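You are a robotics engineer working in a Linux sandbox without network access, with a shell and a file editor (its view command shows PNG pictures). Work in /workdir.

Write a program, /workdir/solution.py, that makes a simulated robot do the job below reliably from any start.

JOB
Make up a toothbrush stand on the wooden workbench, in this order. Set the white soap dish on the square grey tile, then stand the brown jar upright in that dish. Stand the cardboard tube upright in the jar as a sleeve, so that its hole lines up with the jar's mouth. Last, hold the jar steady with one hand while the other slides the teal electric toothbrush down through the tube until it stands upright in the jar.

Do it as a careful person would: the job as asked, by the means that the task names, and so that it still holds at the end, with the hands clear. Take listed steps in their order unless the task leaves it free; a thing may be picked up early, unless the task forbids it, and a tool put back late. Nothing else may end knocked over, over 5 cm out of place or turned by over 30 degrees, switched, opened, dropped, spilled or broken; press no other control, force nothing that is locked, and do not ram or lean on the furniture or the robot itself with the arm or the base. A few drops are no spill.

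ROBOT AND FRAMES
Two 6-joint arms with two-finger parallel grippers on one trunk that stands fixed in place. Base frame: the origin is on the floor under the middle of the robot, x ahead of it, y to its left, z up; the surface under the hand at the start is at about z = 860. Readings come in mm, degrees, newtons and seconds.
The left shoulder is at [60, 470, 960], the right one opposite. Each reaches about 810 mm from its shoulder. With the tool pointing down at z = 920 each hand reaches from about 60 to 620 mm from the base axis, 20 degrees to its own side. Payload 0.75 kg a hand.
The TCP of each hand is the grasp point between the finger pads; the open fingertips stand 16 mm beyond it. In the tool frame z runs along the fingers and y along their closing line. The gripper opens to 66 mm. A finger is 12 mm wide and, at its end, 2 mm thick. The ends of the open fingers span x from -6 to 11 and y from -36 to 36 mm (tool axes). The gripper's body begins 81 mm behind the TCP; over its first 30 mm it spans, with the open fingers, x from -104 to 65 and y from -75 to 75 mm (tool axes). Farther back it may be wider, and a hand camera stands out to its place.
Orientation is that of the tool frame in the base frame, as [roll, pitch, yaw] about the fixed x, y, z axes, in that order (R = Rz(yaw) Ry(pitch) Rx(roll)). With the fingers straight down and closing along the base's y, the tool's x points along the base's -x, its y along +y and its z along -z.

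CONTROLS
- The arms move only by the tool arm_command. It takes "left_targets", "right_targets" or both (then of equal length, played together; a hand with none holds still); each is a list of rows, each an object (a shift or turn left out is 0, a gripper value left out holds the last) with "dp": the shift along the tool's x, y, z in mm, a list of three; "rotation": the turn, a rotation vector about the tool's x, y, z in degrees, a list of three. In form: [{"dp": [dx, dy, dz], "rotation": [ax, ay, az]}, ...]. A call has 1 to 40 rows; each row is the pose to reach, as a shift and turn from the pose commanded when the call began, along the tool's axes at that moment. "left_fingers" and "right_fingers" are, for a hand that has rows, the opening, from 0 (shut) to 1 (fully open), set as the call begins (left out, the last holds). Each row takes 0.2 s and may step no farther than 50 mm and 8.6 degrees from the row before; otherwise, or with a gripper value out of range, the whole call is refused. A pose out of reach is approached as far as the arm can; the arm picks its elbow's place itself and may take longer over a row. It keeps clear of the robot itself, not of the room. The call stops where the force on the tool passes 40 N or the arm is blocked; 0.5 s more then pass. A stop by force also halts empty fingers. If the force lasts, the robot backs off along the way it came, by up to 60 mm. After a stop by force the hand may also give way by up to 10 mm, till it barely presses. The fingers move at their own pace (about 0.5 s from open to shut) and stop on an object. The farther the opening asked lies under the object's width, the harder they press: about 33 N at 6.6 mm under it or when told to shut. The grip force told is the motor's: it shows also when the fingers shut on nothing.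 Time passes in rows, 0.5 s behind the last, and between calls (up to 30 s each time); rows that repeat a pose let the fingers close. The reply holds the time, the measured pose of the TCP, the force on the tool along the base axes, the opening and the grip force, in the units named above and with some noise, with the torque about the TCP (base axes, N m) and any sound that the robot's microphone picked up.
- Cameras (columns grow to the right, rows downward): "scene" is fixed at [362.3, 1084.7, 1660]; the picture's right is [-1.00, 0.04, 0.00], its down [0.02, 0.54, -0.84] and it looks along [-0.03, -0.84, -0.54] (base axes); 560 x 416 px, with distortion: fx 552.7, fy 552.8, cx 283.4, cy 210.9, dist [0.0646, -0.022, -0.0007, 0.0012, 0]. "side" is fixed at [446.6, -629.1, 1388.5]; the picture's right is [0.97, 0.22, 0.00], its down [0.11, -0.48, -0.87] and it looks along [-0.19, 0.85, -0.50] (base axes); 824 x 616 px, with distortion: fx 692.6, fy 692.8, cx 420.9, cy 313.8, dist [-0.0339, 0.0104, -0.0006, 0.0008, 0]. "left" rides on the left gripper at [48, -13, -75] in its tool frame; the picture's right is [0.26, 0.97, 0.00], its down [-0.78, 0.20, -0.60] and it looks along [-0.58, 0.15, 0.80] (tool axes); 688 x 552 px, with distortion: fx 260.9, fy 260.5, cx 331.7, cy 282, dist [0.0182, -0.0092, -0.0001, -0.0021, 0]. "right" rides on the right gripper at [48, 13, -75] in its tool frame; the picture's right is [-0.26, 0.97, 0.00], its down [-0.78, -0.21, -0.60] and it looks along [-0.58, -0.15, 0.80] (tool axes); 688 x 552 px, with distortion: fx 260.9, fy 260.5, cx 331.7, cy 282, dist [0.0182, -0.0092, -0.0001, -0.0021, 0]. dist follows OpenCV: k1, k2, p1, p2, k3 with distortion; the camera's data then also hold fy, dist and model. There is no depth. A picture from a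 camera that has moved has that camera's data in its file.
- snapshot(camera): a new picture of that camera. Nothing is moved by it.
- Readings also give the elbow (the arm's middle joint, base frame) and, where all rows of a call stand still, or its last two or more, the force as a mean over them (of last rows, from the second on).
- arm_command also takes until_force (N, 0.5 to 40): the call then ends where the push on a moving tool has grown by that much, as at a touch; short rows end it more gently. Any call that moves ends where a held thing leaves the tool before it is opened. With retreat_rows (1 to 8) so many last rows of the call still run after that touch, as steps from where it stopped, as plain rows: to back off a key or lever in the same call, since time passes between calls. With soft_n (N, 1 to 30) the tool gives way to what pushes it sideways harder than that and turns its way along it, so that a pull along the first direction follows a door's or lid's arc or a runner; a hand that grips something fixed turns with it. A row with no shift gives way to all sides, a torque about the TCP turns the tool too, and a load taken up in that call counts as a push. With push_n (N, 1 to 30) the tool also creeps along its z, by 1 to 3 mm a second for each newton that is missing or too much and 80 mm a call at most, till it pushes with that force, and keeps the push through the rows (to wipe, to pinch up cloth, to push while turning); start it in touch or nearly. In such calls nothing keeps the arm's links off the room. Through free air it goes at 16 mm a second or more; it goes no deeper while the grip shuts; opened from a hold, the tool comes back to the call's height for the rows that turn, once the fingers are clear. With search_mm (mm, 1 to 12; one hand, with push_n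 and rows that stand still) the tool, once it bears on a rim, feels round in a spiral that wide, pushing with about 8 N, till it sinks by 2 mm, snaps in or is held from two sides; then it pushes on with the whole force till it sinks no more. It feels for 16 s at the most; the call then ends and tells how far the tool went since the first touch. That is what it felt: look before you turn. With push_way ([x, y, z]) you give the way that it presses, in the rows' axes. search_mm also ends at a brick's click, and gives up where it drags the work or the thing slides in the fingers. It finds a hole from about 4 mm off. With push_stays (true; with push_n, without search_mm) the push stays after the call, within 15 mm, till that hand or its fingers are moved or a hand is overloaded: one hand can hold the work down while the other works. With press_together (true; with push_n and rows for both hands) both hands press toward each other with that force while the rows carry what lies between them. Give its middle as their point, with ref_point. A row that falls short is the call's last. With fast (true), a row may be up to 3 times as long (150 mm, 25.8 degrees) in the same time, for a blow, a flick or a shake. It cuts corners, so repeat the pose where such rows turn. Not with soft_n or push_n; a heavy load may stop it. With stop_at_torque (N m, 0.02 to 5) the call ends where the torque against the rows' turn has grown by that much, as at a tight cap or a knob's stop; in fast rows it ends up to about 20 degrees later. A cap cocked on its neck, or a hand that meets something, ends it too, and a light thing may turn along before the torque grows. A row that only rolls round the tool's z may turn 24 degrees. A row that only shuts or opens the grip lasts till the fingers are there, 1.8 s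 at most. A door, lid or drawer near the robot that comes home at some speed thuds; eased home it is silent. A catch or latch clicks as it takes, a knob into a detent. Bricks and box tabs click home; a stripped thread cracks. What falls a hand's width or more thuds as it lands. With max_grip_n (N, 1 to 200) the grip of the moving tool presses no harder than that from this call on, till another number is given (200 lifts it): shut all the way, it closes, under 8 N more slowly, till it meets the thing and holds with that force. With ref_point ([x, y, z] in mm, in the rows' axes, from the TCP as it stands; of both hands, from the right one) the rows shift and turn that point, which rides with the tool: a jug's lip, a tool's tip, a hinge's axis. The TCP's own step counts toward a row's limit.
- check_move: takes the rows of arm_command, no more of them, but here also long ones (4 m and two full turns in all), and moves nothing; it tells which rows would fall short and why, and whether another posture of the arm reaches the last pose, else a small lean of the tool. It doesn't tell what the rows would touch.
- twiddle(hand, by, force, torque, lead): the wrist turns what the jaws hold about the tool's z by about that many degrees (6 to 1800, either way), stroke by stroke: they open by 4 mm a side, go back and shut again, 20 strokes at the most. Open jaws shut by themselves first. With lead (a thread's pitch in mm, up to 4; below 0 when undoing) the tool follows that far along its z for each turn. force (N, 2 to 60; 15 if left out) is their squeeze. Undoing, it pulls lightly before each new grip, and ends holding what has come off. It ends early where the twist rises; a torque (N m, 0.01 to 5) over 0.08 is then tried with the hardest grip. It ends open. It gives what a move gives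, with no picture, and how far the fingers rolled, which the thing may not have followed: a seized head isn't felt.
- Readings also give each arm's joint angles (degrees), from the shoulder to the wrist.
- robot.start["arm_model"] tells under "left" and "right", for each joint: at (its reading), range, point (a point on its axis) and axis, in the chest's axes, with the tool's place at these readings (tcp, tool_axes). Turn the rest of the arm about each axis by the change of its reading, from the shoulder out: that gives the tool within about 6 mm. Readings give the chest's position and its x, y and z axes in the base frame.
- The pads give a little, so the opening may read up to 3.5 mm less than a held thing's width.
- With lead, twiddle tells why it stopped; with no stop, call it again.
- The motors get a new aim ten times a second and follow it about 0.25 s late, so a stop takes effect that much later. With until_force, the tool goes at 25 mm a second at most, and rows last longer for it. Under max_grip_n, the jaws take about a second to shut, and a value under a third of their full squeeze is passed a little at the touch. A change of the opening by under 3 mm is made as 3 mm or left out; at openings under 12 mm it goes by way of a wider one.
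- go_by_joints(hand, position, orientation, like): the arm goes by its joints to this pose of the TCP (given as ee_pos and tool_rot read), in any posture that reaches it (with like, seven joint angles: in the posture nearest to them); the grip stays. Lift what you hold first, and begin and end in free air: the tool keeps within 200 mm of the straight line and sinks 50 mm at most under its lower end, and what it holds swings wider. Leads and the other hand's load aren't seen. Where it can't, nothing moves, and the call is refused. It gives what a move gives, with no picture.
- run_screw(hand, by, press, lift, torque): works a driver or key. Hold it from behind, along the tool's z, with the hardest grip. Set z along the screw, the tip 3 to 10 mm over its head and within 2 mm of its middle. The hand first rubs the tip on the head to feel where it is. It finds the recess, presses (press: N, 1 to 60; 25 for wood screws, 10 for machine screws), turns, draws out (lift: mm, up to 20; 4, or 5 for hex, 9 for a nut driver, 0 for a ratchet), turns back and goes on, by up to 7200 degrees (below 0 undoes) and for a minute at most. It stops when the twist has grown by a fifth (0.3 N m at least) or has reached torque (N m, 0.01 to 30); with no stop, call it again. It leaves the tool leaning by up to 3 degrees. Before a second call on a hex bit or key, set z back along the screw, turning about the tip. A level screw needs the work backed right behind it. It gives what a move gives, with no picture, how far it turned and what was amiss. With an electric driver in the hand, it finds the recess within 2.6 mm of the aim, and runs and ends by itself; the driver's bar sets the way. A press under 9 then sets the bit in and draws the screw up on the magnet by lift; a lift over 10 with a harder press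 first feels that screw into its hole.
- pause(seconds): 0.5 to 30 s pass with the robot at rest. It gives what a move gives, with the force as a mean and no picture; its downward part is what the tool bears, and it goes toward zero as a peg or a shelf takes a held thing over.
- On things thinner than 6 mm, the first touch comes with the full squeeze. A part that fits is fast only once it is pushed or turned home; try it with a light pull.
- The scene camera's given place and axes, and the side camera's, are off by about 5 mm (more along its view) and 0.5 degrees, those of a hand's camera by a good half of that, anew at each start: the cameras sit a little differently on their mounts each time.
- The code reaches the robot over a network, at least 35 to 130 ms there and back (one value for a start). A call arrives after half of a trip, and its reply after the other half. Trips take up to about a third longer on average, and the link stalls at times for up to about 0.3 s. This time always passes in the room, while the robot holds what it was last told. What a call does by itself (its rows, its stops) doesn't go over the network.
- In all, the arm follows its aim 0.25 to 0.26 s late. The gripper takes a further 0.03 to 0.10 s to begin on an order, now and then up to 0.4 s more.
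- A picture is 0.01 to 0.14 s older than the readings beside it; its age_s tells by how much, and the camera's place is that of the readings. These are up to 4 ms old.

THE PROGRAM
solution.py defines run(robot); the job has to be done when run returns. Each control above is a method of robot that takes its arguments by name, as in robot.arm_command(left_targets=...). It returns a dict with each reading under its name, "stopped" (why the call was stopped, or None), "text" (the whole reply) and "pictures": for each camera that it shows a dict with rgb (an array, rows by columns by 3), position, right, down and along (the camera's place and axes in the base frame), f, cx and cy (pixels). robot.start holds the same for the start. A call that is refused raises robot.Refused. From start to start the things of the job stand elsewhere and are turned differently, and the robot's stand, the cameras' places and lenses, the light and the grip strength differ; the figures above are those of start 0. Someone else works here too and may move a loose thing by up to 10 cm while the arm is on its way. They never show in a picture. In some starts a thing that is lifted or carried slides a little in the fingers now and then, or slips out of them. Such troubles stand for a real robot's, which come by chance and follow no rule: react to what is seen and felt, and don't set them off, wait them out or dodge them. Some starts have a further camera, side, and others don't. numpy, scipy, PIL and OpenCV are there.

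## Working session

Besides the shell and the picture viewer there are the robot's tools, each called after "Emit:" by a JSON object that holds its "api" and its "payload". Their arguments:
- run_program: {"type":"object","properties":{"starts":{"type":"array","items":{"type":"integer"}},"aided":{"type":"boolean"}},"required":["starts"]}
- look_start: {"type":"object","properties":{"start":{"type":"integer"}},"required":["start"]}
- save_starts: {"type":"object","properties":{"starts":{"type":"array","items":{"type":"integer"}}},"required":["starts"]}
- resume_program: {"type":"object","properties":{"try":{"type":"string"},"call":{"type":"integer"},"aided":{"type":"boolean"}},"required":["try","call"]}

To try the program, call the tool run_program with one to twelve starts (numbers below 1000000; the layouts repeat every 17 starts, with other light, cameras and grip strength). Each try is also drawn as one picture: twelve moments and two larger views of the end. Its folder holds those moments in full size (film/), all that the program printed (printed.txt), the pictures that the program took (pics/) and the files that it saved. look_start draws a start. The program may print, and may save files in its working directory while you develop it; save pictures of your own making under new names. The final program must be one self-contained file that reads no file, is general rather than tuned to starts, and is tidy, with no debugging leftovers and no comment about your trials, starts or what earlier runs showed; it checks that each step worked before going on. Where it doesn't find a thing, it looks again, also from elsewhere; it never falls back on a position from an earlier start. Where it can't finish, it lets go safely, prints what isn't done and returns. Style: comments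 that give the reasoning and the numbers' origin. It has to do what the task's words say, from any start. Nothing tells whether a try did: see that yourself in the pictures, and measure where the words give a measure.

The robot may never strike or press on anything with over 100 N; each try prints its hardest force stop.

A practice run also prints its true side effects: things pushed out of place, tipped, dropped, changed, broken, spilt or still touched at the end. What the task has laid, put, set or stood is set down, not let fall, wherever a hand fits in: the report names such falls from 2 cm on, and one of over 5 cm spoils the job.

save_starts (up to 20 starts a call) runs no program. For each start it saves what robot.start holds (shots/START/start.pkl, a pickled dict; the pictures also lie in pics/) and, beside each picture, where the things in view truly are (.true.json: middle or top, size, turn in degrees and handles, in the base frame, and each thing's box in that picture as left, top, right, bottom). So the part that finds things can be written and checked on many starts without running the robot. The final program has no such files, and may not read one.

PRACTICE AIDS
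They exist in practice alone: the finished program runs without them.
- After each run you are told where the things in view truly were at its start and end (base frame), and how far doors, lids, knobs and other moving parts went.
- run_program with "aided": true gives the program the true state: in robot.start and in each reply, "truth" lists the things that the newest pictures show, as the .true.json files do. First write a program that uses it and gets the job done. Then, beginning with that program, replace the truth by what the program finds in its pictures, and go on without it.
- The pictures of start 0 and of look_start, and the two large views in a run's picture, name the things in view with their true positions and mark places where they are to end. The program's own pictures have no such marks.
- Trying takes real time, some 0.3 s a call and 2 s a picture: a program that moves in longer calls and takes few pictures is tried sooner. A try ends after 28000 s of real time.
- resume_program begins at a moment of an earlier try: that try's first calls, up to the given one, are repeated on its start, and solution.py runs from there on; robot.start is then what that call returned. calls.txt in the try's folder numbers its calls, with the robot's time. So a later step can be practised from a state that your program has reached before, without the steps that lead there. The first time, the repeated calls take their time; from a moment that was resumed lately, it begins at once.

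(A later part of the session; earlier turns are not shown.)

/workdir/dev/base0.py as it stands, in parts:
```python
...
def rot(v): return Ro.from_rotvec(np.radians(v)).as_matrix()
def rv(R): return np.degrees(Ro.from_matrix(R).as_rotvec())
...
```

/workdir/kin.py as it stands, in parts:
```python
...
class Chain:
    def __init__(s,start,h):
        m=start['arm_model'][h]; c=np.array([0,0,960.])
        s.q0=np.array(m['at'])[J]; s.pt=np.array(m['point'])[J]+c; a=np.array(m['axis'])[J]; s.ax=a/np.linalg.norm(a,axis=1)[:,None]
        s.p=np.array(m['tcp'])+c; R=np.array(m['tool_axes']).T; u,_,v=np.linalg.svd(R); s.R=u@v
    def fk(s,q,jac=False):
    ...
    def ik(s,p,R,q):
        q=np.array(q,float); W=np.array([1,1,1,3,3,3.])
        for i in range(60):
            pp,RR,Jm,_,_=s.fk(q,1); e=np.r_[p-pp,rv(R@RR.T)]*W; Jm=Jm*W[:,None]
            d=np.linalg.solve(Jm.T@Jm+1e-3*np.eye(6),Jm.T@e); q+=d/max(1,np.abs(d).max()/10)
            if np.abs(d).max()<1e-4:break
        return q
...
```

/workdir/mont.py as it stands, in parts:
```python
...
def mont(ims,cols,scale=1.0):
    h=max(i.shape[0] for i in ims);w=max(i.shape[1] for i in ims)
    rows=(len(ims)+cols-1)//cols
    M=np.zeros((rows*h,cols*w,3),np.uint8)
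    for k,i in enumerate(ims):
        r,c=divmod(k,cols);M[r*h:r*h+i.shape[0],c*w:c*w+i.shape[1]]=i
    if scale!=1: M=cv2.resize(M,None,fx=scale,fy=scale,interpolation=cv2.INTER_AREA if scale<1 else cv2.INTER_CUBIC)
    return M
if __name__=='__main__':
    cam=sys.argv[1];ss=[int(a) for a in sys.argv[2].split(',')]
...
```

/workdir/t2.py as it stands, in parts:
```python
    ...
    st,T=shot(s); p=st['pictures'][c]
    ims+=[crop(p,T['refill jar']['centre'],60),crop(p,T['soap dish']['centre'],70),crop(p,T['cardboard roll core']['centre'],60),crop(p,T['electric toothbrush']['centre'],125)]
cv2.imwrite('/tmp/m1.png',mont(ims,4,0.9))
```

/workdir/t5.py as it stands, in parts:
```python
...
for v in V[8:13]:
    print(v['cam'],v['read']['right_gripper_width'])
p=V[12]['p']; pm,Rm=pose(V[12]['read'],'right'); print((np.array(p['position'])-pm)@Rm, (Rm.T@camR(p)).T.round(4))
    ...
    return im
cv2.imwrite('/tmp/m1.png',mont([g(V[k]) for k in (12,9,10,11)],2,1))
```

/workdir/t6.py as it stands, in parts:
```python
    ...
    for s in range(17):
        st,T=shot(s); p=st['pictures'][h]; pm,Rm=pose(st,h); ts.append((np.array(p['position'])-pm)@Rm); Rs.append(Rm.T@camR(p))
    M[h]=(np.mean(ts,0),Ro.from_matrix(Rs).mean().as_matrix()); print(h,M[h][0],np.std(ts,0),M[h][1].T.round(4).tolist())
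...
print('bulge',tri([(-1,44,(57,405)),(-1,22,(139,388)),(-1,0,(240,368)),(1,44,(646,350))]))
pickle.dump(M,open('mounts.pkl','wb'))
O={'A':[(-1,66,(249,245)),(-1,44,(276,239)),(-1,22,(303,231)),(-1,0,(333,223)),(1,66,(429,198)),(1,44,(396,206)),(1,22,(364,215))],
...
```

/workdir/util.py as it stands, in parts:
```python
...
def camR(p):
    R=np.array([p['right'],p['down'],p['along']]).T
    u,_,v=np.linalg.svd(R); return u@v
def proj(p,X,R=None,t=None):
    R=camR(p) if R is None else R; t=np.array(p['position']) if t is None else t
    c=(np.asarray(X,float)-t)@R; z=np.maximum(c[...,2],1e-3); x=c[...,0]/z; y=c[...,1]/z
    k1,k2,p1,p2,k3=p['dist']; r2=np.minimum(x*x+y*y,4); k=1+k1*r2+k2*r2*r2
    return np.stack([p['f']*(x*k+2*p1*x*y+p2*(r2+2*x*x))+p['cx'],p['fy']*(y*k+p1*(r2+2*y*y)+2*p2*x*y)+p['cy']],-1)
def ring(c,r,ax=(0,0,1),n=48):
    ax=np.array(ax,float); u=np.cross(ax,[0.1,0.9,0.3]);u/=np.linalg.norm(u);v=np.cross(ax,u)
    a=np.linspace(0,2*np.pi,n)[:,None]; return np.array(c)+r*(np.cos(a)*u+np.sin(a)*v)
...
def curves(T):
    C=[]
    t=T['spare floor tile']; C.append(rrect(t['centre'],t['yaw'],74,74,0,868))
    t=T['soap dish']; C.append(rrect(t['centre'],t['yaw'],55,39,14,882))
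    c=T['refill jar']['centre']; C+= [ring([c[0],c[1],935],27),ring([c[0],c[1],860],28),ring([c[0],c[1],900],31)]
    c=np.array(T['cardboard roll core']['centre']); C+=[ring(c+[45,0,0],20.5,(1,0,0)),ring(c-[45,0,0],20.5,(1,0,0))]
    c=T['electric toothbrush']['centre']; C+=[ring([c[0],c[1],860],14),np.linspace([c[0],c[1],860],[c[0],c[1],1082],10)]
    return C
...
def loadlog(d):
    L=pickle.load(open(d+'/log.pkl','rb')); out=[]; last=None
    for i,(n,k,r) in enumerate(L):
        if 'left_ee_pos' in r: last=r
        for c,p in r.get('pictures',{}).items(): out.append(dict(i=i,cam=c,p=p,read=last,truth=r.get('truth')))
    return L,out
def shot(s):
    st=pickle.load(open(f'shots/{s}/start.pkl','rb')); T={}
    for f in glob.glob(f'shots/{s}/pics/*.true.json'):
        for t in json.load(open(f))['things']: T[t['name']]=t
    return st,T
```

```bash
cd /workdir; cat > t7.py <<'E'
# fit the finger's straight outlines + each start's mount
from kin import *
from scipy.optimize import least_squares
from scipy.ndimage import map_coordinates
import os
np.set_printoptions(suppress=True,precision=2,linewidth=200)
M=pickle.load(open('mounts.pkl','rb'))
obs=[]
for s in range(17):
    st,T=shot(s)
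    for h in M: obs.append(((s,h),st['pictures'][h],66.))
for s in(1,7,8,13):
    L,V=loadlog(f'runs/003_start{s}')
    for v in V[8:]:
        w=v['read'][v['cam']+'_gripper_width']
        if 15<w<60: obs.append(((s,v['cam']),v['p'],w))
keys=sorted({o[0] for o in obs})
P=np.array([[11,0,15],[2,-.8,14],[-24,8.4,-48],[22,30,-36.]])  # A,B,C,D
SEG=[(0,1,.2,.8,4),(1,2,.05,.92,24),(0,3,.04,.55,14)]
def pts(P,w):
    X=[];Tn=[];I=[]
    for sg in(-1,1):
        Q=P*[1,sg,1]+[0,sg*w/2,0]
        for a,b,t0,t1,n in SEG:
            t=np.linspace(t0,t1,n)[:,None]; X.append(Q[a]+(Q[b]-Q[a])*t); Tn.append(np.tile((Q[b]-Q[a])/np.linalg.norm(Q[b]-Q[a])*sg*(1 if b!=3 else -1),(n,1)))
    return np.vstack(X),np.vstack(Tn)
m={k:np.zeros(6) for k in keys}
G=[cv2.GaussianBlur(np.log(o[1]['rgb'].astype(np.float32).mean(2)+25),(0,0),.8) for o in obs]
def pr(o,X,x): t,R=M[o[0][1]]; return proj(o[1],X,rot(x[3:])@R,t+x[:3])
def nrm(o,X,Tn,x):
    uv=pr(o,X,x); d=pr(o,X+Tn*.5,x)-uv; d/=np.linalg.norm(d,axis=1)[:,None]; return uv,np.c_[-d[:,1],d[:,0]]
def samp(g,uv): return map_coordinates(g,[uv[...,1],uv[...,0]],order=1,mode='nearest')
for it,reach in enumerate([22,14,8,5,3]):
    Z=[]
    for o,g in zip(obs,G):
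        X,Tn=pts(P,o[2]); uv,n=nrm(o,X,Tn,m[o[0]]); s=np.arange(-reach,reach+.1,.25)
        q=uv[:,None]+s[None,:,None]*n[:,None]; d=samp(g,q+n[:,None]*.7)-samp(g,q-n[:,None]*.7)
        k=d.argmax(1); ok=(d.max(1)>.06)&(uv[:,0]>8)&(uv[:,0]<680); Z.append((uv+s[k][:,None]*n,n,ok*1.))
    def f(x):
        Px=x[:12].reshape(4,3); out=[(Px-P).ravel()/20]; mm=x[12:].reshape(-1,6); out.append((mm/[2,2,2,.3,.3,.3]).ravel())
        for o,(z,n,w) in zip(obs,Z):
            r=((pr(o,pts(Px,o[2])[0],mm[keys.index(o[0])])-z)*n).sum(1)*w; c=max(.5,reach/6); out.append(r/(1+(r/c)**2)**.25/c*.5)
        return np.concatenate(out)
    x0=np.r_[P.ravel(),np.concatenate([m[k] for k in keys])]; n=len(Z[0][2])
    S=np.zeros((len(x0)+n*len(obs),len(x0)),bool); S[:len(x0)]=np.eye(len(x0))
    for i,o in enumerate(obs): k=12+6*keys.index(o[0]); S[len(x0)+i*n:len(x0)+i*n+n,:12]=1; S[len(x0)+i*n:len(x0)+i*n+n,k:k+6]=1
    r=least_squares(f,x0,jac_sparsity=S,max_nfev=25,x_scale='jac'); P=r.x[:12].reshape(4,3); mm=r.x[12:].reshape(-1,6); m=dict(zip(keys,mm))
    print(reach,P.round(1).tolist(),np.median(np.abs(r.fun[len(x0):])))
print('std',mm.std(0),'mean L',mm[0::2].mean(0),'R',mm[1::2].mean(0)); print(mm[:8])
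pickle.dump((P,m),open('fing.pkl','wb'))
ims=[]
for i in (0,1,32,33,34,35):
    o=obs[i]; im=o[1]['rgb'][:,:,::-1].copy()
    for u in pr(o,pts(P,o[2])[0],m[o[0]]): cv2.circle(im,tuple(np.int32(u.round())),1,(0,255,0),-1)
    ims.append(im[150:])
cv2.imwrite('/tmp/m1.png',mont(ims,3,.8))
E
time python3 t7.py
```

```text
22 [[9.2, 0.2, 16.7], [-0.7, 0.0, 16.1], [-31.6, 9.4, -64.8], [21.6, 38.7, -51.1]] 0.06423152414834485
14 [[9.0, 0.5, 17.4], [-0.9, -0.0, 15.8], [-31.1, 8.8, -66.2], [24.4, 39.5, -63.7]] 0.07131410926286949
8 [[9.0, 0.5, 17.4], [-0.8, -0.0, 15.9], [-31.2, 8.6, -67.4], [26.9, 43.6, -75.4]] 0.08317817997615257
5 [[9.0, 0.5, 17.4], [-0.8, 0.0, 16.1], [-31.5, 8.6, -68.2], [29.4, 48.7, -87.7]] 0.10673063867509236
3 [[9.1, 0.4, 17.3], [-0.7, 0.0, 16.0], [-31.8, 8.7, -69.1], [29.6, 49.4, -89.1]] 0.1699251430024799
std [2.32 1.67 2.91 0.15 0.14 0.18] mean L [ 0.94 -0.3  -0.98 -0.15  0.03 -0.11] R [-0.95 -0.76  0.99 -0.07 -0.03  0.08]
[[ 0.51  0.73  0.72 -0.14  0.23 -0.18]
 [-2.34 -0.04  1.97  0.17 -0.05 -0.28]
 [ 0.52  0.81  3.42 -0.27  0.13 -0.17]
 [ 1.85  0.96  1.1   0.02 -0.26  0.25]
 [-0.71 -0.4  -0.54  0.03  0.1  -0.04]
 [-2.68 -1.69 -0.22 -0.09 -0.12  0.14]
 [ 3.63  3.36 -1.56 -0.07 -0.23 -0.3 ]
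 [-2.03 -0.94 -3.08 -0.06 -0.07  0.27]]
real	0m17.642s
user	0m17.394s
sys	0m0.303s
```

View /tmp/m1.png

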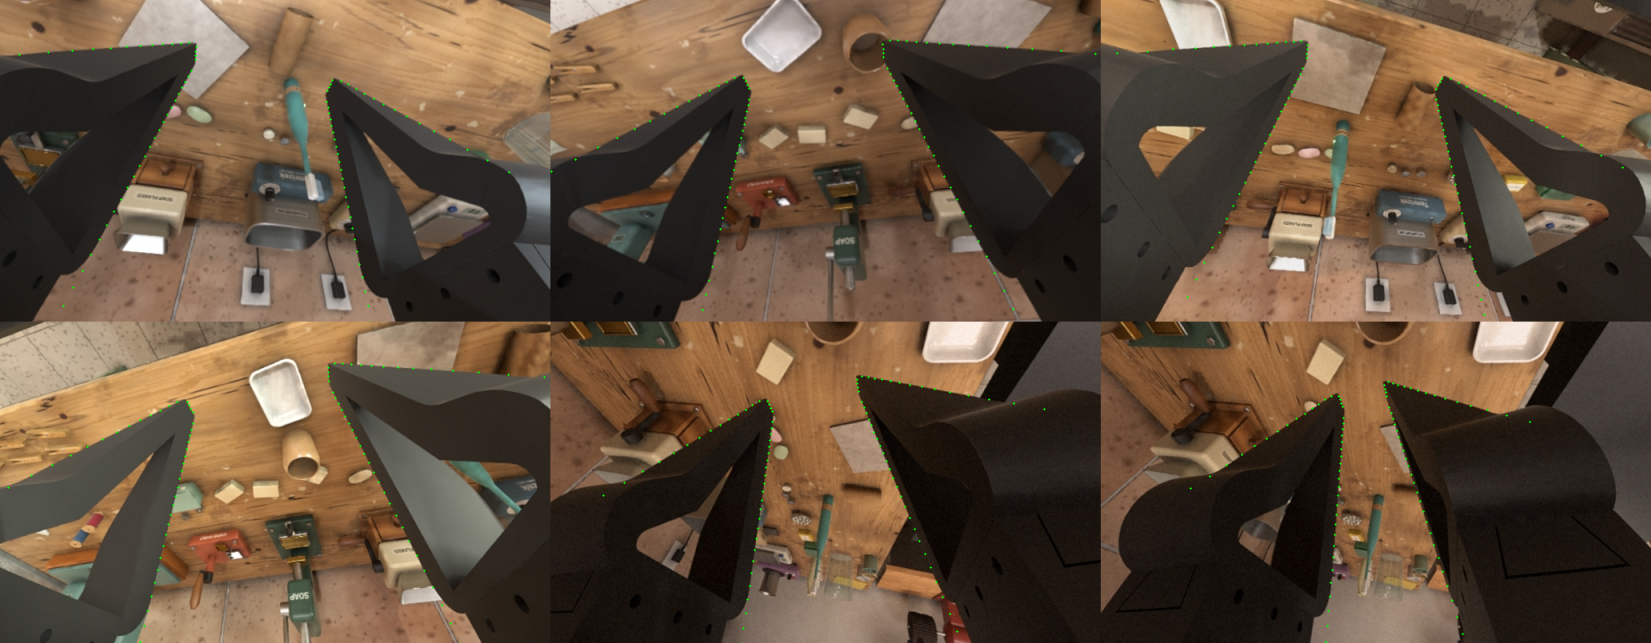

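```bash
cd /workdir; cat > ba.py <<'E'
from kin import *
import sys
from scipy.ndimage import map_coordinates
np.set_printoptions(suppress=True,precision=2,linewidth=200)
M=pickle.load(open('mounts.pkl','rb')); FP,FM=pickle.load(open('fing.pkl','rb'))
HULLS=[np.array([[9.1,.4,17.3],[-.7,0,16],[-27,7.3,-56],[20,26,-39],[-27,30,-56],[22,7,-42]]),
       np.array([[22,7,-40],[28,8,-48],[29,8,-57],[24,8,-68],[-18,8,-62],[-18,8,-85],[22,26,-40],[28,30,-48],[29,30,-57],[24,30,-68],[-18,30,-62]])]
def fmask(p,h,w,x):
    m=np.zeros(p['rgb'].shape[:2],np.uint8); t,R=M[h]
    for H in HULLS:
        for sg in(-1,1):
            uv=proj(p,H*[1,sg,1]+[0,sg*w/2,0],rot(x[3:])@R,t+x[:3]); cv2.fillConvexPoly(m,cv2.convexHull(np.int32(np.clip(uv,-3000,3000))),1)
    return cv2.dilate(m,np.ones((7,7),np.uint8))
PX=1.5
xs=np.arange(200,640,PX); ys=np.arange(-450,550,PX)
G=np.stack(list(np.meshgrid(xs,ys,indexing='ij'))+[np.full((len(xs),len(ys)),860.)],-1)
def rays(p,uv):
    x=cv2.undistortPoints(np.array(uv,float).reshape(-1,1,2),np.array([[p['f'],0,p['cx']],[0,p['fy'],p['cy']],[0,0,1]]),p['dist']).reshape(-1,2)
    return np.c_[x,np.ones(len(x))]
def omask(v,T):
    p=v['p']; m=np.zeros(p['rgb'].shape[:2],np.uint8); c=T['refill jar']['centre']; u=np.array(T['cardboard roll core']['centre'])
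    for X in(np.vstack([ring([c[0],c[1],935],40),ring([c[0],c[1],860],40)]),np.vstack([ring(u+[52,0,0],28,(1,0,0)),ring(u-[52,0,0],28,(1,0,0))])):
        if ((X-v['t'])@v['R'][:,2]).min()>5: cv2.fillConvexPoly(m,cv2.convexHull(np.int32(np.clip(proj(p,X,v['R'],v['t']),-3000,3000))),1)
    return m
def rect(v,T):
    p=v['p']; uv=proj(p,G,v['R'],v['t']).astype(np.float32); c=(G-v['t'])@v['R']
    src=cv2.GaussianBlur(p['rgb'].astype(np.float32),(0,0),.7)
    im=cv2.remap(src,uv[...,0],uv[...,1],cv2.INTER_LINEAR)
    ok=cv2.remap(1-(v['mask']|omask(v,T)),uv[...,0],uv[...,1],cv2.INTER_NEAREST)>0
    d=np.linalg.norm(c,axis=-1); ok&=(c[...,2]>.45*d)&((v['t'][2]-860)/d>.25)&(c[...,2]**2/p['f']/(v['t'][2]-860)<6)
    l=np.log(im+6); ch=np.stack([l[...,0]-l[...,1],l[...,1]-l[...,2]],-1); ch=cv2.GaussianBlur(ch,(0,0),1.5)
    w=ok&(ch[...,0]>.15)&(ch[...,1]>.15); med=np.median(ch[w],0)
    bad=(ch[...,0]<.62*med[0])|(ch[...,1]<.5*med[1])|(im.mean(2)<25)
    bad=cv2.morphologyEx((bad|~ok).astype(np.uint8),cv2.MORPH_OPEN,np.ones((7,7),np.uint8))
    ok&=cv2.dilate(bad,np.ones((9,9),np.uint8))==0
    g=l[...,1]; k=ok.astype(np.float32); bl=lambda s:cv2.GaussianBlur(g*k,(0,0),s)/(cv2.GaussianBlur(k,(0,0),s)+1e-4)
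    b=np.tanh((bl(1.0)-bl(4))/.06)*k
    return b,ok
def match(a,b,reach,H=14):
    (A,ma),(B,mb)=a,b; both=cv2.blur((ma&mb).astype(np.float32),(2*H+1,2*H+1)); out=[]
    e=H+reach
    for i in range(e,A.shape[0]-e,H+4):
        for j in range(e,A.shape[1]-e,H+4):
            if both[i,j]<.7: continue
            t=A[i-H:i+H+1,j-H:j+H+1]; s=cv2.matchTemplate(B[i-e:i+e+1,j-e:j+e+1],t,cv2.TM_CCOEFF_NORMED)
            y,x=np.unravel_index(s.argmax(),s.shape); c=s[y,x]
            if c<.6 or min(y,x)<1 or max(y,x)>2*reach-1: continue
            g=np.array([s[y+1,x]-s[y-1,x],s[y,x+1]-s[y,x-1]])/2; xy=(s[y+1,x+1]+s[y-1,x-1]-s[y+1,x-1]-s[y-1,x+1])/4
            Hs=-np.array([[s[y+1,x]+s[y-1,x]-2*c,xy],[xy,s[y,x+1]+s[y,x-1]-2*c]])
            if np.linalg.eigvalsh(Hs)[0]<.004: continue
            d=np.clip(np.linalg.solve(Hs,g),-1,1)+[y-reach,x-reach]
            info=np.linalg.inv(np.linalg.inv(Hs*6/(1.05-c))+np.eye(2)*.08)/PX**2
            out.append((G[i,j],G[i,j]+np.r_[d*PX,0],np.linalg.cholesky(info).T))
    return out
def hit(v,d,z=860):
    w=d@v['R'].T; s=(z-v['t'][2])/w[:,2]; X=v['t']+w*s[:,None]
    Pm=np.eye(3)[None]-w[:,:,None]/w[:,2,None,None]*np.array([0,0,1.])   # slide along the ray
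    a=X-v['t']; S=np.stack([np.cross(e,a) for e in np.eye(3)],-1)*np.pi/180
    return X,np.concatenate([Pm,Pm@S],-1)[:,:2]
def edges(v,T,reach):
    p=v['p']; out=[]
    g=v.setdefault('g',None)
    if g is None:
        l=np.log(cv2.GaussianBlur(p['rgb'].astype(np.float32),(0,0),.7)+15); g=v['g']=l[...,2]-.5*l[...,0]
    t=T['spare floor tile']; s=np.linspace(-66,66,14)
    for k in range(4):
        Rz=rot([0,0,t['yaw']+90*k]); X=np.c_[np.full(14,74.),s,np.zeros(14)]@Rz.T+[*t['centre'][:2],868]; n=Rz[:,0]
        o=np.arange(-reach,reach+.01,.25); Q=X[:,None]+o[None,:,None]*n
        def S(Q):
            uv=proj(p,Q,v['R'],v['t']); return map_coordinates(g,[uv[...,1],uv[...,0]],order=1,mode='nearest'),map_coordinates(v['mask'],[uv[...,1],uv[...,0]],order=0,cval=1)
        a,ma=S(Q-n*.8);b,mb=S(Q+n*.8); d=a-b; k=d.argmax(1); ok=(d.max(1)>.05)&(ma.max(1)==0)&((X-v['t'])@v['R'][:,2]>30)
        if ok.any(): out.append((((X+o[k][:,None]*n-v['t'])@v['R'])[ok],n[:2],X[0,:2]@n[:2]))
    return out
def run(s):
    L,V=loadlog(f'runs/003_start{s}'); T={t['name']:t for t in L[0][2]['truth']}
    V=[v for v in V[4:] if v['cam'] in('scene','side') or (v['read'][v['cam']+'_gripper_width']>60 and v['i']>6)]
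    for v in V:
        h=v['cam']; p=v['p']; v['R']=camR(p); v['t']=np.array(p['position']); v['mask']=np.zeros(p['rgb'].shape[:2],np.uint8)
        if h in M:
            x=FM[(s,h)]; t,R=M[h]; Rt=v['R']@R.T; v['tool']=(v['t']-Rt@t,Rt); v['mount']=(t+x[:3],rot(x[3:])@R)
            v['t']=v['t']+Rt@x[:3]; v['R']=Rt@v['mount'][1]; v['mask']=fmask(p,h,66,x)
        v['R0'],v['t0']=v['R'],v['t']
    for reach in(16,8,4,3):
        RC=[rect(v,{**T,**{t['name']:t for t in v['truth']}}) for v in V]; PM=[]
        for i in range(len(V)):
            for j in range(i):
                if reach>8 and j>1 and i-j>3: continue
                m=match(RC[j],RC[i],reach)
                if len(m)>3: PM.append((j,i,(np.array([a[0] for a in m])-V[j]['t'])@V[j]['R'],(np.array([a[1] for a in m])-V[i]['t'])@V[i]['R'],np.array([a[2] for a in m])))
        E=[edges(v,T,reach*.8) if reach<10 else [] for v in V]
        for c in np.geomspace(reach*2,1.5,8):
            n=6*len(V); H=np.zeros((n,n)); b=np.zeros(n); res=[]
            for k,v in enumerate(V):
                W=1/np.array([8,8,8,3,3,3.] if v['cam'] in M else [4,4,4,.4,.4,.4])**2; sl=slice(6*k,6*k+6)
                H[sl,sl]+=np.diag(W); b[sl]-=W*np.r_[v['t']-v['t0'],rv(v['R']@v['R0'].T)]
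                for d,nn,off in E[k]:
                    X,Jx=hit(v,d,868); r=(X[:,:2]@nn-off)/.7; Jr=np.einsum('i,nij->nj',nn,Jx)/.7; w=1/(1+(r/c)**2)**2*(1 if v['cam'] in M else .2)
                    H[sl,sl]+=Jr.T@(Jr*w[:,None]); b[sl]-=Jr.T@(r*w)
            for j,i,dj,di,W in PM:
                Xj,Jj=hit(V[j],dj); Xi,Ji=hit(V[i],di); r=np.einsum('nab,nb->na',W,(Xj-Xi)[:,:2]); Jr=W@np.concatenate([Jj,-Ji],-1)
                w=1/(1+(r**2).sum(1)/c**2)**2*.15; res.append(np.linalg.norm((Xj-Xi),axis=1)); ix=np.r_[6*j:6*j+6,6*i:6*i+6]
                H[np.ix_(ix,ix)]+=np.einsum('nai,naj,n->ij',Jr,Jr,w); b[ix]-=np.einsum('nai,na,n->i',Jr,r,w)
            d=np.linalg.solve(H,b).reshape(-1,6)
            for v,x in zip(V,d): v['t']=v['t']+x[:3]; v['R']=rot(x[3:])@v['R']
        res=np.concatenate(res); print(s,reach,len(res),np.percentile(res,[25,50,75,90]),flush=True)
    C=np.linalg.inv(H)
    for k,v in enumerate(V): v['cov']=C[6*k:6*k+6,6*k:6*k+6]
    pickle.dump((L[0][2],T,V),open(f'ba{s}.pkl','wb'))
    cv2.imwrite(f'/tmp/r{s}.png',mont([np.uint8(np.dstack([RC[k][0]*120+128*RC[k][1]]*3).clip(0,255)) for k in(0,1,4,6,8,10,20,24,28)],3,.8))
if __name__=='__main__':
    for s in sys.argv[1:]: run(int(s))
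E
export OMP_NUM_THREADS=1 OPENBLAS_NUM_THREADS=1; time (python3 ba.py 8 1 & python3 ba.py 7 13; wait)
```

```text
7 16 5689 [0.29 0.56 1.1  2.26]
8 16 7604 [0.24 0.46 0.88 1.8 ]
7 8 27503 [0.16 0.32 0.7  1.53]
8 8 29713 [0.19 0.39 0.83 1.69]
7 4 27840 [0.16 0.32 0.67 1.33]
8 4 29556 [0.19 0.37 0.8  1.63]
7 3 27036 [0.16 0.32 0.66 1.24]
13 16 7286 [0.29 0.54 1.   2.04]
8 3 28725 [0.18 0.36 0.77 1.53]
1 16 7274 [0.34 0.65 1.2  2.34]
13 8 30726 [0.23 0.45 0.93 1.78]
1 8 42585 [0.26 0.5  1.01 1.96]
13 4 31319 [0.22 0.44 0.89 1.68]
1 4 43431 [0.26 0.5  1.   1.82]
13 3 30823 [0.22 0.43 0.87 1.57]
1 3 42042 [0.25 0.49 0.96 1.69]
real	1m19.963s
user	2m25.766s
sys	0m1.220s
```

View /tmp/r8.png

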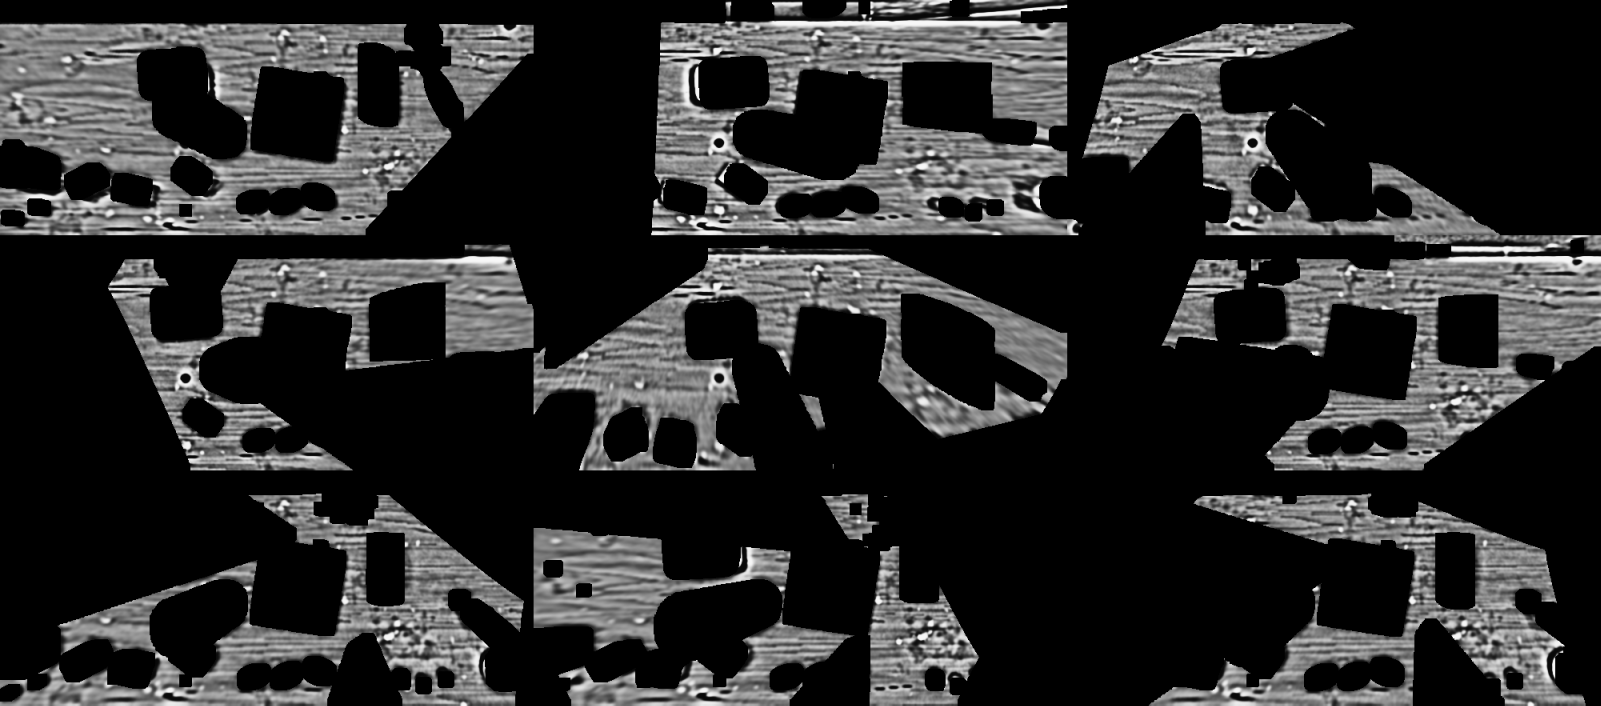

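```bash
cd /workdir; cat > t8.py <<'E'
from kin import *
np.set_printoptions(suppress=True,precision=1,linewidth=200)
D={}
for s in(1,7,8,13):
    st,T,V=pickle.load(open(f'ba{s}.pkl','rb'))
    for v in V[:2]: print(s,v['cam'],v['t']-v['t0'],rv(v['R']@v['R0'].T))
    for h in('right','left'):
        c=Chain(st,h); rows=[]
        for v in V:
            if v['cam']!=h: continue
            Rt=v['R']@v['mount'][1].T; pt=v['t']-Rt@v['mount'][0]; q=c.ik(*v['tool'],np.array(v['read'][h+'_joint angles'])[J]); qt=c.ik(pt,Rt,q)
            rows.append(dict(q=q,dq=qt-q,e=np.r_[pt-v['tool'][0],rv(Rt@v['tool'][1].T)],sd=np.sqrt(np.diag(v['cov'])),v=v))
        D[s,h]=(c,rows); E=np.array([r['e'] for r in rows]); Q=np.array([r['dq'] for r in rows])
        print(s,h,'e mean',E.mean(0),'sd',E.std(0),'| dq mean',Q.mean(0),'sd',Q.std(0))
pickle.dump(D,open('err.pkl','wb'))
for r in D[8,'right'][1]: print(r['q'].round(0),r['e'],r['dq'],r['sd'][[0,3]])
E
python3 t8.py
```

```text
1 scene [-0.9 -1.8 -4.5] [ 0.1 -0.1  0.2]
1 side [ 7.8  1.6 -0.6] [-0.1 -0.1  0.6]
1 right e mean [ 2.3 -2.   0.6  1.6  2.3 -1.3] sd [1.6 2.8 2.4 0.5 0.3 0.4] | dq mean [-1.5 -0.1 -0.   2.9  0.2 -0.1] sd [0.2 0.4 0.5 0.3 0.5 0.4]
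1 left e mean [ 3.8 -0.3  0.2  2.5 -2.4 -3.7] sd [2.2 1.6 1.4 0.9 0.9 0.4] | dq mean [ 1.   0.9 -1.2 -3.2  1.1 -2.6] sd [0.5 0.2 0.4 0.6 0.4 0.8]
7 scene [-3.1  4.7 -7. ] [-0.1  0.1 -0.1]
7 side [-5.7  7.7 -0.4] [-0.  -0.1 -0.3]
7 right e mean [ 3.4 -6.6 -2.  -0.7  3.6 -0.8] sd [2.8 5.3 4.4 1.4 1.2 1.1] | dq mean [-1.9  1.4 -1.7  2.7  3.3 -1.2] sd [1.1 0.5 0.7 1.  1.9 1. ]
7 left e mean [ 1.3 -0.4 -0.5  0.9 -1.3 -3.1] sd [1.1 0.8 0.6 0.7 0.5 0.3] | dq mean [ 0.1  0.   0.2 -0.7 -0.4 -3.2] sd [0.1 0.2 0.4 0.1 0.2 0.1]
8 scene [ -9.   -9.5 -13.7] [-0.  -0.2  0.5]
8 side [-5.6  0.9 -1.3] [-0.3  0.  -0.2]
8 right e mean [ 0.2  1.9 -2.9  0.   0.4 -1.8] sd [0.9 1.  1.2 0.5 0.7 0.5] | dq mean [ 0.3  0.4 -0.1 -0.7 -0.3  2.7] sd [0.1 0.3 0.4 0.3 0.3 0.3]
8 left e mean [-1.1 -3.7  0.4 -1.6  0.   0. ] sd [1.5 1.2 1.1 0.2 0.4 0.3] | dq mean [ 0.  -0.5  0.7  1.  -1.5 -0. ] sd [0.2 0.3 0.6 0.1 0.4 0.2]
13 scene [ 2.5 -1.8  1.1] [0.1 0.4 0.5]
13 side [ 3.7  5.2 -0.8] [-0.2  0.   0.5]
13 right e mean [ 3.9 -1.  -2.  -1.6  0.2  3. ] sd [1.9 1.6 0.9 0.6 0.6 0.3] | dq mean [-0.3  1.5 -1.7 -0.3  1.7 -3.5] sd [0.5 0.5 1.1 0.3 0.7 0.6]
13 left e mean [-1.2 -8.3  0.9 -2.  -1.5  3. ] sd [1.9 1.  1.4 0.8 0.5 0.7] | dq mean [ 1.4  0.1  0.2 -1.8 -1.9  5.1] sd [0.5 0.3 0.4 0.4 0.3 0.6]
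[ 45.   9.  96.  68.  46. 104.] [-0.3  0.7 -5.5 -0.7  1.7 -1.3] [ 0.3  0.2  0.5 -0.2 -0.9  2. ] [0.2 0. ]
[ 45.  10.  96.  68.  46. 105.] [-0.2  0.6 -5.3 -0.7  1.7 -1.3] [ 0.3  0.1  0.5 -0.3 -0.8  2.1] [0.2 0. ]
[48.  8. 91. -0. 80. 10.] [ 1.   2.7 -1.9 -0.3 -0.4 -2.3] [ 0.4  0.6 -0.4 -0.6 -0.2  2.8] [0.3 0. ]
[ 60.  11.  86. -13.  72.  42.] [ 1.1  2.  -2.3  0.3 -0.4 -2.1] [ 0.3  0.5 -0.2 -0.8 -0.2  2.7] [0.3 0. ]
[ 45.  32.  48.  -0.  94. -87.] [-0.4  2.6 -1.7 -0.2 -0.2 -2.3] [ 0.5  0.4 -0.4 -0.6  0.   2.7] [0.4 0. ]
[ 69.  -7. 123. -61.  47.  -4.] [-0.5  3.4 -1.8  1.3  0.2 -1.1] [ 0.4  0.7 -0.3 -0.5  0.2  2.5] [0.3 0. ]
[ 74. -23. 133. -13.  29. 100.] [ 1.8  1.7 -2.7  0.3  0.7 -1.6] [ 0.1  0.7 -0.  -1.3 -0.5  3. ] [0.2 0. ]
[ 79.   4. 103. -47.  28. 143.] [ 0.3  1.  -3.7  0.7  0.9 -1.1] [ 0.1  0.5  0.2 -1.3 -0.2  3. ] [0.2 0. ]
[ 50.   5.  96.  31.  35. 143.] [-0.2  0.2 -3.8  0.1  1.2 -1.6] [ 0.3  0.1  0.4 -0.8 -0.7  2.7] [0.2 0. ]
[ 62.  21.  53.   1. 109.  23.] [ 1.6  3.3 -2.9 -0.5 -0.5 -2.4] [ 0.3  0.9 -0.8 -0.6  0.1  2.5] [0.3 0. ]
[55. 16. 74. -1. 85. -4.] [ 0.9  3.2 -2.  -0.3 -0.3 -2.3] [ 0.4  0.7 -0.7 -0.6  0.1  2.7] [0.3 0. ]
[ 40.   5. 103.  14.  49. -40.] [ 0.4  2.1 -1.4  0.1  0.5 -2. ] [ 0.4  0.3 -0.2 -0.7 -0.3  2.9] [0.4 0. ]
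[ 47.  10.  80.  18.  54. 138.] [-0.1  0.3 -3.7  0.1  0.9 -1.9] [ 0.3 -0.   0.6 -0.7 -0.7  2.5] [0.3 0. ]
[51. 16. 62. 13. 83. 53.] [ 1.   2.2 -2.8 -0.3  0.4 -2.3] [ 0.4  0.4 -0.2 -0.7 -0.3  2.6] [0.3 0. ]
[ 51.  21.  66.   0.  92. -32.] [ 0.3  3.1 -2.  -0.4 -0.4 -2.3] [ 0.5  0.6 -0.6 -0.6  0.   2.8] [0.2 0. ]
[  64.    5.   97.  -35.   38. -142.] [-1.1  1.5 -3.6  1.   0.6 -1.3] [ 0.4  0.3  0.3 -1.3 -0.2  3.3] [0.2 0. ]
[  29.   16.   80.   18.   59. -139.] [-1.4  1.8 -1.5  0.1  0.8 -2. ] [ 0.5 -0.   0.2 -0.7 -0.3  2.9] [0.3 0. ]
```

```bash
cd /workdir; cat > t9.py <<'E'
from kin import *
np.set_printoptions(suppress=True,precision=2,linewidth=200)
D=pickle.load(open('err.pkl','rb'))
def sk(a): return np.array([[0,-a[2],a[1]],[a[2],0,-a[0]],[-a[1],a[0],0]])
def feats(c,r,prev):
    q=r['q']; p,R,Jm,A,P=c.fk(q,1); F={}
    F['off']=(Jm,np.array([1,1,1,2,2,3.]))
    # gravity torque: masses at elbow, wrist, hand
    ms=[(1,(P[1]+P[2])/2,.8),(2,(P[2]+P[4])/2,.9),(5,p-R[:,2]*120-R[:,0]*8,.8)]
    tau=np.array([sum(A[k]@np.cross(x-P[k],[0,0,-9.81*m])/1000 for j,x,m in ms if j>=k) for k in range(6)])
    F['sag']=((Jm*tau)[:,1:5],np.array([.2,.2,1,1]))
    F['back']=(Jm*np.sign(q-prev),np.full(6,.3))
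    F['mount']=(np.block([[R,np.zeros((3,3))],[np.zeros((3,3)),R]]),np.array([1,1,1,.3,.3,.3]))
    F['base']=(np.block([[np.eye(3),-sk(p-P[1])*np.pi/180],[np.zeros((3,3)),np.eye(3)]]),np.array([1,1,1,.2,.2,.2]))
    F['gain']=(Jm*np.radians(q-[55,10,85,0,70,0]),np.full(6,1.))
    F['len']=(np.array([np.r_[(P[2]-P[1])/300,0,0,0],np.r_[(P[4]-P[2])/300,0,0,0]]).T,np.full(2,2.))
    F['sin']=(np.hstack([Jm*np.sin(np.radians(q)),Jm*np.cos(np.radians(q))]),np.full(12,1.))
    return F
for use in(['off'],['off','mount'],['off','mount','base'],['off','mount','sag'],['off','mount','back'],['off','mount','gain'],['off','mount','len'],['off','mount','sin'],['off','mount','base','sag','back','len'],['off','mount','base','sag','back','gain','len']):
    out=[];TH=[]
    for (s,h),(c,rows) in D.items():
        rows=rows[1:] if np.abs(rows[0]['q']-rows[1]['q']).max()<3 else rows
        prev=np.array([10,-35,110,0,100,10.]); X=[];Y=[]
        for r in rows:
            F=feats(c,r,prev); prev=r['q']; X.append(np.hstack([F[k][0]*F[k][1] for k in use])); Y.append(r['e']); sc=np.concatenate([F[k][1] for k in use])
        W=1/np.array([.6,.6,.6,.15,.15,.15]); X=np.array(X);Y=np.array(Y); E=[]
        def fit(ix):
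            A=(X[ix]*W[:,None]).reshape(-1,X.shape[2]); return np.linalg.solve(A.T@A+np.eye(A.shape[1]),A.T@(Y[ix]*W).ravel())
        for i in range(len(X)): E.append(Y[i]-X[i]@fit(np.arange(len(X))!=i))
        E=np.array(E); out.append((np.median(np.linalg.norm(E[:,:3],axis=1)),np.median(np.linalg.norm(E[:,3:],axis=1)))); TH.append(fit(np.arange(len(X)))*sc)
    print(use,np.array(out).T.round(2).tolist())
print(np.array(TH).T)
E
python3 t9.py
```

```text
['off'] [[2.12, 1.77, 2.87, 1.43, 1.96, 1.2, 3.35, 1.99], [0.33, 0.17, 0.62, 0.11, 0.25, 0.11, 0.22, 0.23]]
['off', 'mount'] [[1.45, 0.95, 2.68, 0.51, 1.07, 1.12, 2.41, 1.33], [0.3, 0.17, 0.72, 0.06, 0.25, 0.13, 0.23, 0.21]]
['off', 'mount', 'base'] [[0.61, 0.43, 1.66, 0.46, 0.52, 0.48, 0.86, 0.72], [0.1, 0.09, 0.59, 0.07, 0.08, 0.07, 0.1, 0.1]]
['off', 'mount', 'sag'] [[1.69, 0.91, 2.57, 0.54, 0.99, 0.97, 2.0, 1.28], [0.33, 0.15, 0.8, 0.07, 0.22, 0.17, 0.24, 0.2]]
['off', 'mount', 'back'] [[1.67, 1.06, 2.75, 0.51, 1.18, 1.0, 2.29, 1.39], [0.32, 0.16, 0.91, 0.07, 0.25, 0.21, 0.26, 0.21]]
['off', 'mount', 'gain'] [[1.66, 0.7, 2.32, 0.52, 0.99, 0.84, 1.62, 1.19], [0.31, 0.18, 0.79, 0.09, 0.26, 0.17, 0.27, 0.19]]
['off', 'mount', 'len'] [[1.72, 0.91, 3.06, 0.54, 1.07, 0.53, 1.68, 1.39], [0.3, 0.16, 0.63, 0.06, 0.25, 0.11, 0.19, 0.21]]
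['off', 'mount', 'sin'] [[1.77, 0.71, 2.7, 0.55, 0.98, 0.78, 1.51, 1.19], [0.36, 0.21, 0.85, 0.08, 0.24, 0.18, 0.29, 0.2]]
['off', 'mount', 'base', 'sag', 'back', 'len'] [[0.65, 0.48, 2.2, 0.46, 0.46, 0.33, 0.76, 0.78], [0.12, 0.08, 0.74, 0.07, 0.09, 0.07, 0.12, 0.1]]
['off', 'mount', 'base', 'sag', 'back', 'gain', 'len'] [[0.54, 0.47, 2.55, 0.51, 0.43, 0.36, 0.71, 0.79], [0.11, 0.09, 0.73, 0.09, 0.1, 0.08, 0.15, 0.09]]
[[-0.55  0.81 -1.08  0.27  0.02 -0.25  0.12  0.43]
 [-0.17  0.2  -0.16 -0.07  0.41  0.    0.79 -0.08]
 [-0.72 -0.26  1.44  0.12  0.1  -0.09  0.11  0.06]
 [ 2.34 -3.2   2.3  -0.66 -0.24  1.17 -0.55 -1.32]
 [ 0.35  0.94  1.7  -0.4  -0.39 -1.17  1.15 -2.07]
 [ 0.77 -2.77 -0.32 -3.05  2.32 -0.26 -2.87  4.03]
 [-1.1  -1.18  0.37 -0.96 -1.17 -1.05 -1.1  -1.  ]
 [-0.28 -0.07 -0.09  0.29  0.07  0.2  -0.33 -0.32]
 [-0.67  0.14  0.08 -0.15 -0.64 -0.7  -0.33 -0.85]
 [ 0.02  0.12 -0.18 -0.   -0.05  0.06 -0.1   0.19]
 [-0.09  0.03  0.39 -0.07 -0.02  0.01 -0.06 -0.02]
 [ 0.01  0.03 -0.    0.03  0.02  0.   -0.03 -0.04]
 [ 3.84 -0.39  6.4   0.96 -0.26 -1.7   4.57 -3.99]
 [-2.61 -2.2  -0.37  0.4   0.86 -0.7  -0.63 -2.78]
 [-0.27 -0.07  3.34  0.13 -0.24 -0.01 -0.42  0.15]
 [ 0.3   0.2  -0.35  0.04 -0.15  0.07  0.    0.16]
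 [ 0.26  0.22  0.75 -0.05 -0.38 -0.08  0.04 -0.15]
 [-0.02 -0.03 -0.04 -0.01  0.    0.01  0.   -0.02]
 [ 0.02 -0.04 -0.14  0.01 -0.03  0.   -0.09 -0.01]
 [ 0.18 -0.04 -0.1   0.02  0.05 -0.01 -0.03  0.08]
 [-0.13  0.15 -1.83 -0.12 -0.19 -0.22 -0.43  0.07]
 [-0.17  0.3   5.33  0.06 -0.11  0.01  0.03 -0.24]
 [ 0.   -0.03 -0.02  0.01 -0.    0.   -0.01  0.02]
 [-0.02  0.    0.03 -0.   -0.01  0.   -0.02 -0.01]
 [-0.02  0.01 -0.08 -0.   -0.02  0.   -0.02  0.  ]
 [-0.01 -0.01 -0.03 -0.01 -0.03  0.01 -0.02  0.  ]
 [ 0.03 -0.02 -0.23 -0.01 -0.01  0.    0.06  0.03]
 [-0.02 -0.04  0.   -0.02 -0.   -0.    0.   -0.  ]
 [-0.27 -0.25 -1.19 -0.23 -0.26  0.09 -0.54 -0.19]
 [-0.17  0.01 -0.23 -0.16 -0.09  0.01 -0.01 -0.12]
 [-0.1  -0.23 -1.3  -0.08 -0.2   0.   -0.3  -0.23]
 [-0.06 -0.09 -1.34 -0.06  0.07 -0.09  0.01 -0.02]
 [-0.18  0.04 -0.05  0.02 -0.06 -0.02 -0.17 -0.32]
 [-0.04 -0.03 -0.11 -0.02 -0.02  0.02 -0.07  0.01]
 [-0.6   0.49  0.64 -0.13 -0.14 -1.4   0.9  -0.63]
 [ 0.36  1.12  2.91  0.01  0.78 -1.58  1.33 -0.23]]
```

```bash
cd /workdir; cat > t10.py <<'E'
from kin import *
from scipy.ndimage import map_coordinates
np.set_printoptions(suppress=True,precision=2,linewidth=200)
for s in(0,5,12):
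    st,T=shot(s)
    for h in('left','right'):
        m=st['arm_model'][h]; P=np.array(m['point']); print(P[1],np.linalg.norm(P[3]-P[1]).round(2),np.linalg.norm(P[5]-P[3]).round(2),np.linalg.norm(m['tcp']-P[5]).round(2),np.degrees(np.arcsin((P[3]-P[1])[2]/np.linalg.norm(P[3]-P[1])))+m['at'][1])
VV=[]
for s in(1,8,13,7):
    st,T,V=pickle.load(open(f'ba{s}.pkl','rb'))
    for v in V:
        if v['cam'] in('left','right') and (s!=7 or v['cam']=='left'):
            v['T']={**T,**{t['name']:t for t in v['truth']}}; v['l']=np.log(cv2.GaussianBlur(v['p']['rgb'].astype(np.float32),(0,0),.6)+15); VV.append(v)
def S(v,X):
    uv=proj(v['p'],X,v['R'],v['t']).astype(np.float32); sh=uv.shape[:-1]; uv=uv.reshape(sh[0],-1,2)
    ok=(cv2.remap(1-v['mask'],uv[...,0],uv[...,1],cv2.INTER_NEAREST)>0).reshape(sh)&((X-v['t'])@v['R'][:,2]>40)
    return cv2.remap(v['l'],uv[...,0],uv[...,1],cv2.INTER_LINEAR).reshape(*sh,3),ok
def show(A,r,z,sc,name):
    A=A/np.percentile(np.abs(A),99.5); im=np.uint8(np.clip(128+127*A if A.min()<0 else 255*A,0,255))[::-1]; im=cv2.cvtColor(cv2.resize(im,None,fx=sc[0],fy=sc[1],interpolation=cv2.INTER_CUBIC),8)
    for x in range(int(np.ceil(r[0]/5)*5),int(r[-1])+1,5):
        u=int(((x-r[0])/(r[1]-r[0])+.5)*sc[0]); cv2.line(im,(u,0),(u,im.shape[0]),(0,160,0)); cv2.putText(im,str(x),(u+2,12),0,.4,(0,255,255))
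    st=10 if z[-1]-z[0]>60 else 5
    for y in range(int(np.ceil(z[0]/st)*st),int(z[-1])+1,st):
        u=int(((z[-1]-y)/(z[1]-z[0])+.5)*sc[1]); cv2.line(im,(0,u),(12,u),(0,160,0)); cv2.putText(im,str(y),(14,u+4),0,.4,(0,255,255))
    cv2.putText(im,name,(40,30),0,.5,(0,0,255)); return im
def sil(name,r,z,dmax):
    acc=0;n=0
    for v in VV:
        c=np.r_[v['T'][name]['centre'][:2],860]; e=v['t']-c; d=np.hypot(*e[:2])
        if np.linalg.norm(e)>dmax or d<1.0*(e[2]-60): continue
        for sg in(-1,1):
            a=np.arctan2(e[1],e[0])+sg*np.arccos(r/d); X=c+np.stack(np.broadcast_arrays(r*np.cos(a),r*np.sin(a),z[:,None]),-1)
            I,ok=S(v,X); g=np.minimum(np.linalg.norm(np.gradient(I,axis=1),axis=-1),.04); acc=acc+g*ok; n=n+ok
    return acc/np.maximum(n,1)
def circ(name,r,z,dmax,f):
    acc=0;n=0
    for v in VV:
        t=v['T'][name]
        if np.linalg.norm(v['t']-t['centre'])>dmax: continue
        X=f(t,r,z,v)
        if X is None: continue
        I,ok=S(v,X); g=np.clip(np.gradient(I[...,2],axis=1),-.08,.08); acc=acc+(g*ok).sum(-1); n=n+ok.sum(-1)
    return acc/np.maximum(n,1)
a=np.linspace(0,2*np.pi,48)
def fj(t,r,z,v): return np.r_[t['centre'][:2],860]+np.stack(np.broadcast_arrays(r[:,None]*np.cos(a),r[:,None]*np.sin(a),z[:,None,None]),-1)
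def fd(k):
    def f(t,r,z,v):
        if k==0: x,y=np.r_[np.ones(10),-np.ones(10)]*r[:,None],np.tile(np.linspace(-22,22,10),2)
        if k==1: y,x=np.r_[np.ones(10),-np.ones(10)]*r[:,None],np.tile(np.linspace(-35,35,10),2)
        if k==2: x,y=np.array([1,1,-1,-1])*(16+r[:,None]),np.array([1,-1,1,-1])*r[:,None]
        return np.r_[t['centre'][:2],860]+np.stack(np.broadcast_arrays(x,y,z[:,None,None]),-1)@rot([0,0,t['yaw']]).T
    return f
def ft(t,r,z,v):
    sg=np.sign(v['t'][0]-t['centre'][0])
    if abs(v['t'][0]-t['centre'][0])<90: return
    return np.r_[t['centre'][:2],880.5]+np.stack(np.broadcast_arrays(sg*z[:,None,None],r[:,None]*np.cos(a),r[:,None]*np.sin(a)),-1)
ims=[]
r=np.arange(20,38,.25);z=np.arange(-3,82,.5); ims.append(show(sil('refill jar',r,z,330),r,z,(4,3.4),'jar sil'))
r=np.arange(0.5,20,.25);z=np.arange(-3,228,1.); ims.append(show(sil('electric toothbrush',r,z,420),r,z,(3.7,2.5),'brush sil'))
r=np.arange(18,36,.25);z=np.arange(62,85,.25); ims.append(show(circ('refill jar',r,z,300,fj),r,z,(4,4),'jar circ'))
r=np.arange(12,30,.25);z=np.arange(35,55,.25); ims.append(show(circ('cardboard roll core',r,z,330,ft),r,z,(4,4),'tube end'))
for k,r0 in enumerate((44,28,25)):
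    r=np.arange(r0,r0+18,.25);z=np.arange(0,30,.25); ims.append(show(circ('soap dish',r,z,300,fd(k)),r,z,(4,4),'dish%d'%k))
cv2.imwrite('/tmp/m1.png',mont(ims,7,.95))
E
python3 t10.py
```

```text
[ 60. 470.   0.] 305.85 300.02 199.82 78.77661435290642
[  60. -470.    0.] 305.83 300.07 199.82 78.77848401022638
[ 60. 470.   0.] 305.85 299.95 199.71 78.76233785961969
[  60. -470.    0.] 305.89 299.94 199.72 78.7761862788825
[ 60. 470.   0.] 305.91 299.99 199.82 78.76448843781051
[  60. -470.    0.] 305.85 300.01 199.81 78.78055494276542
```

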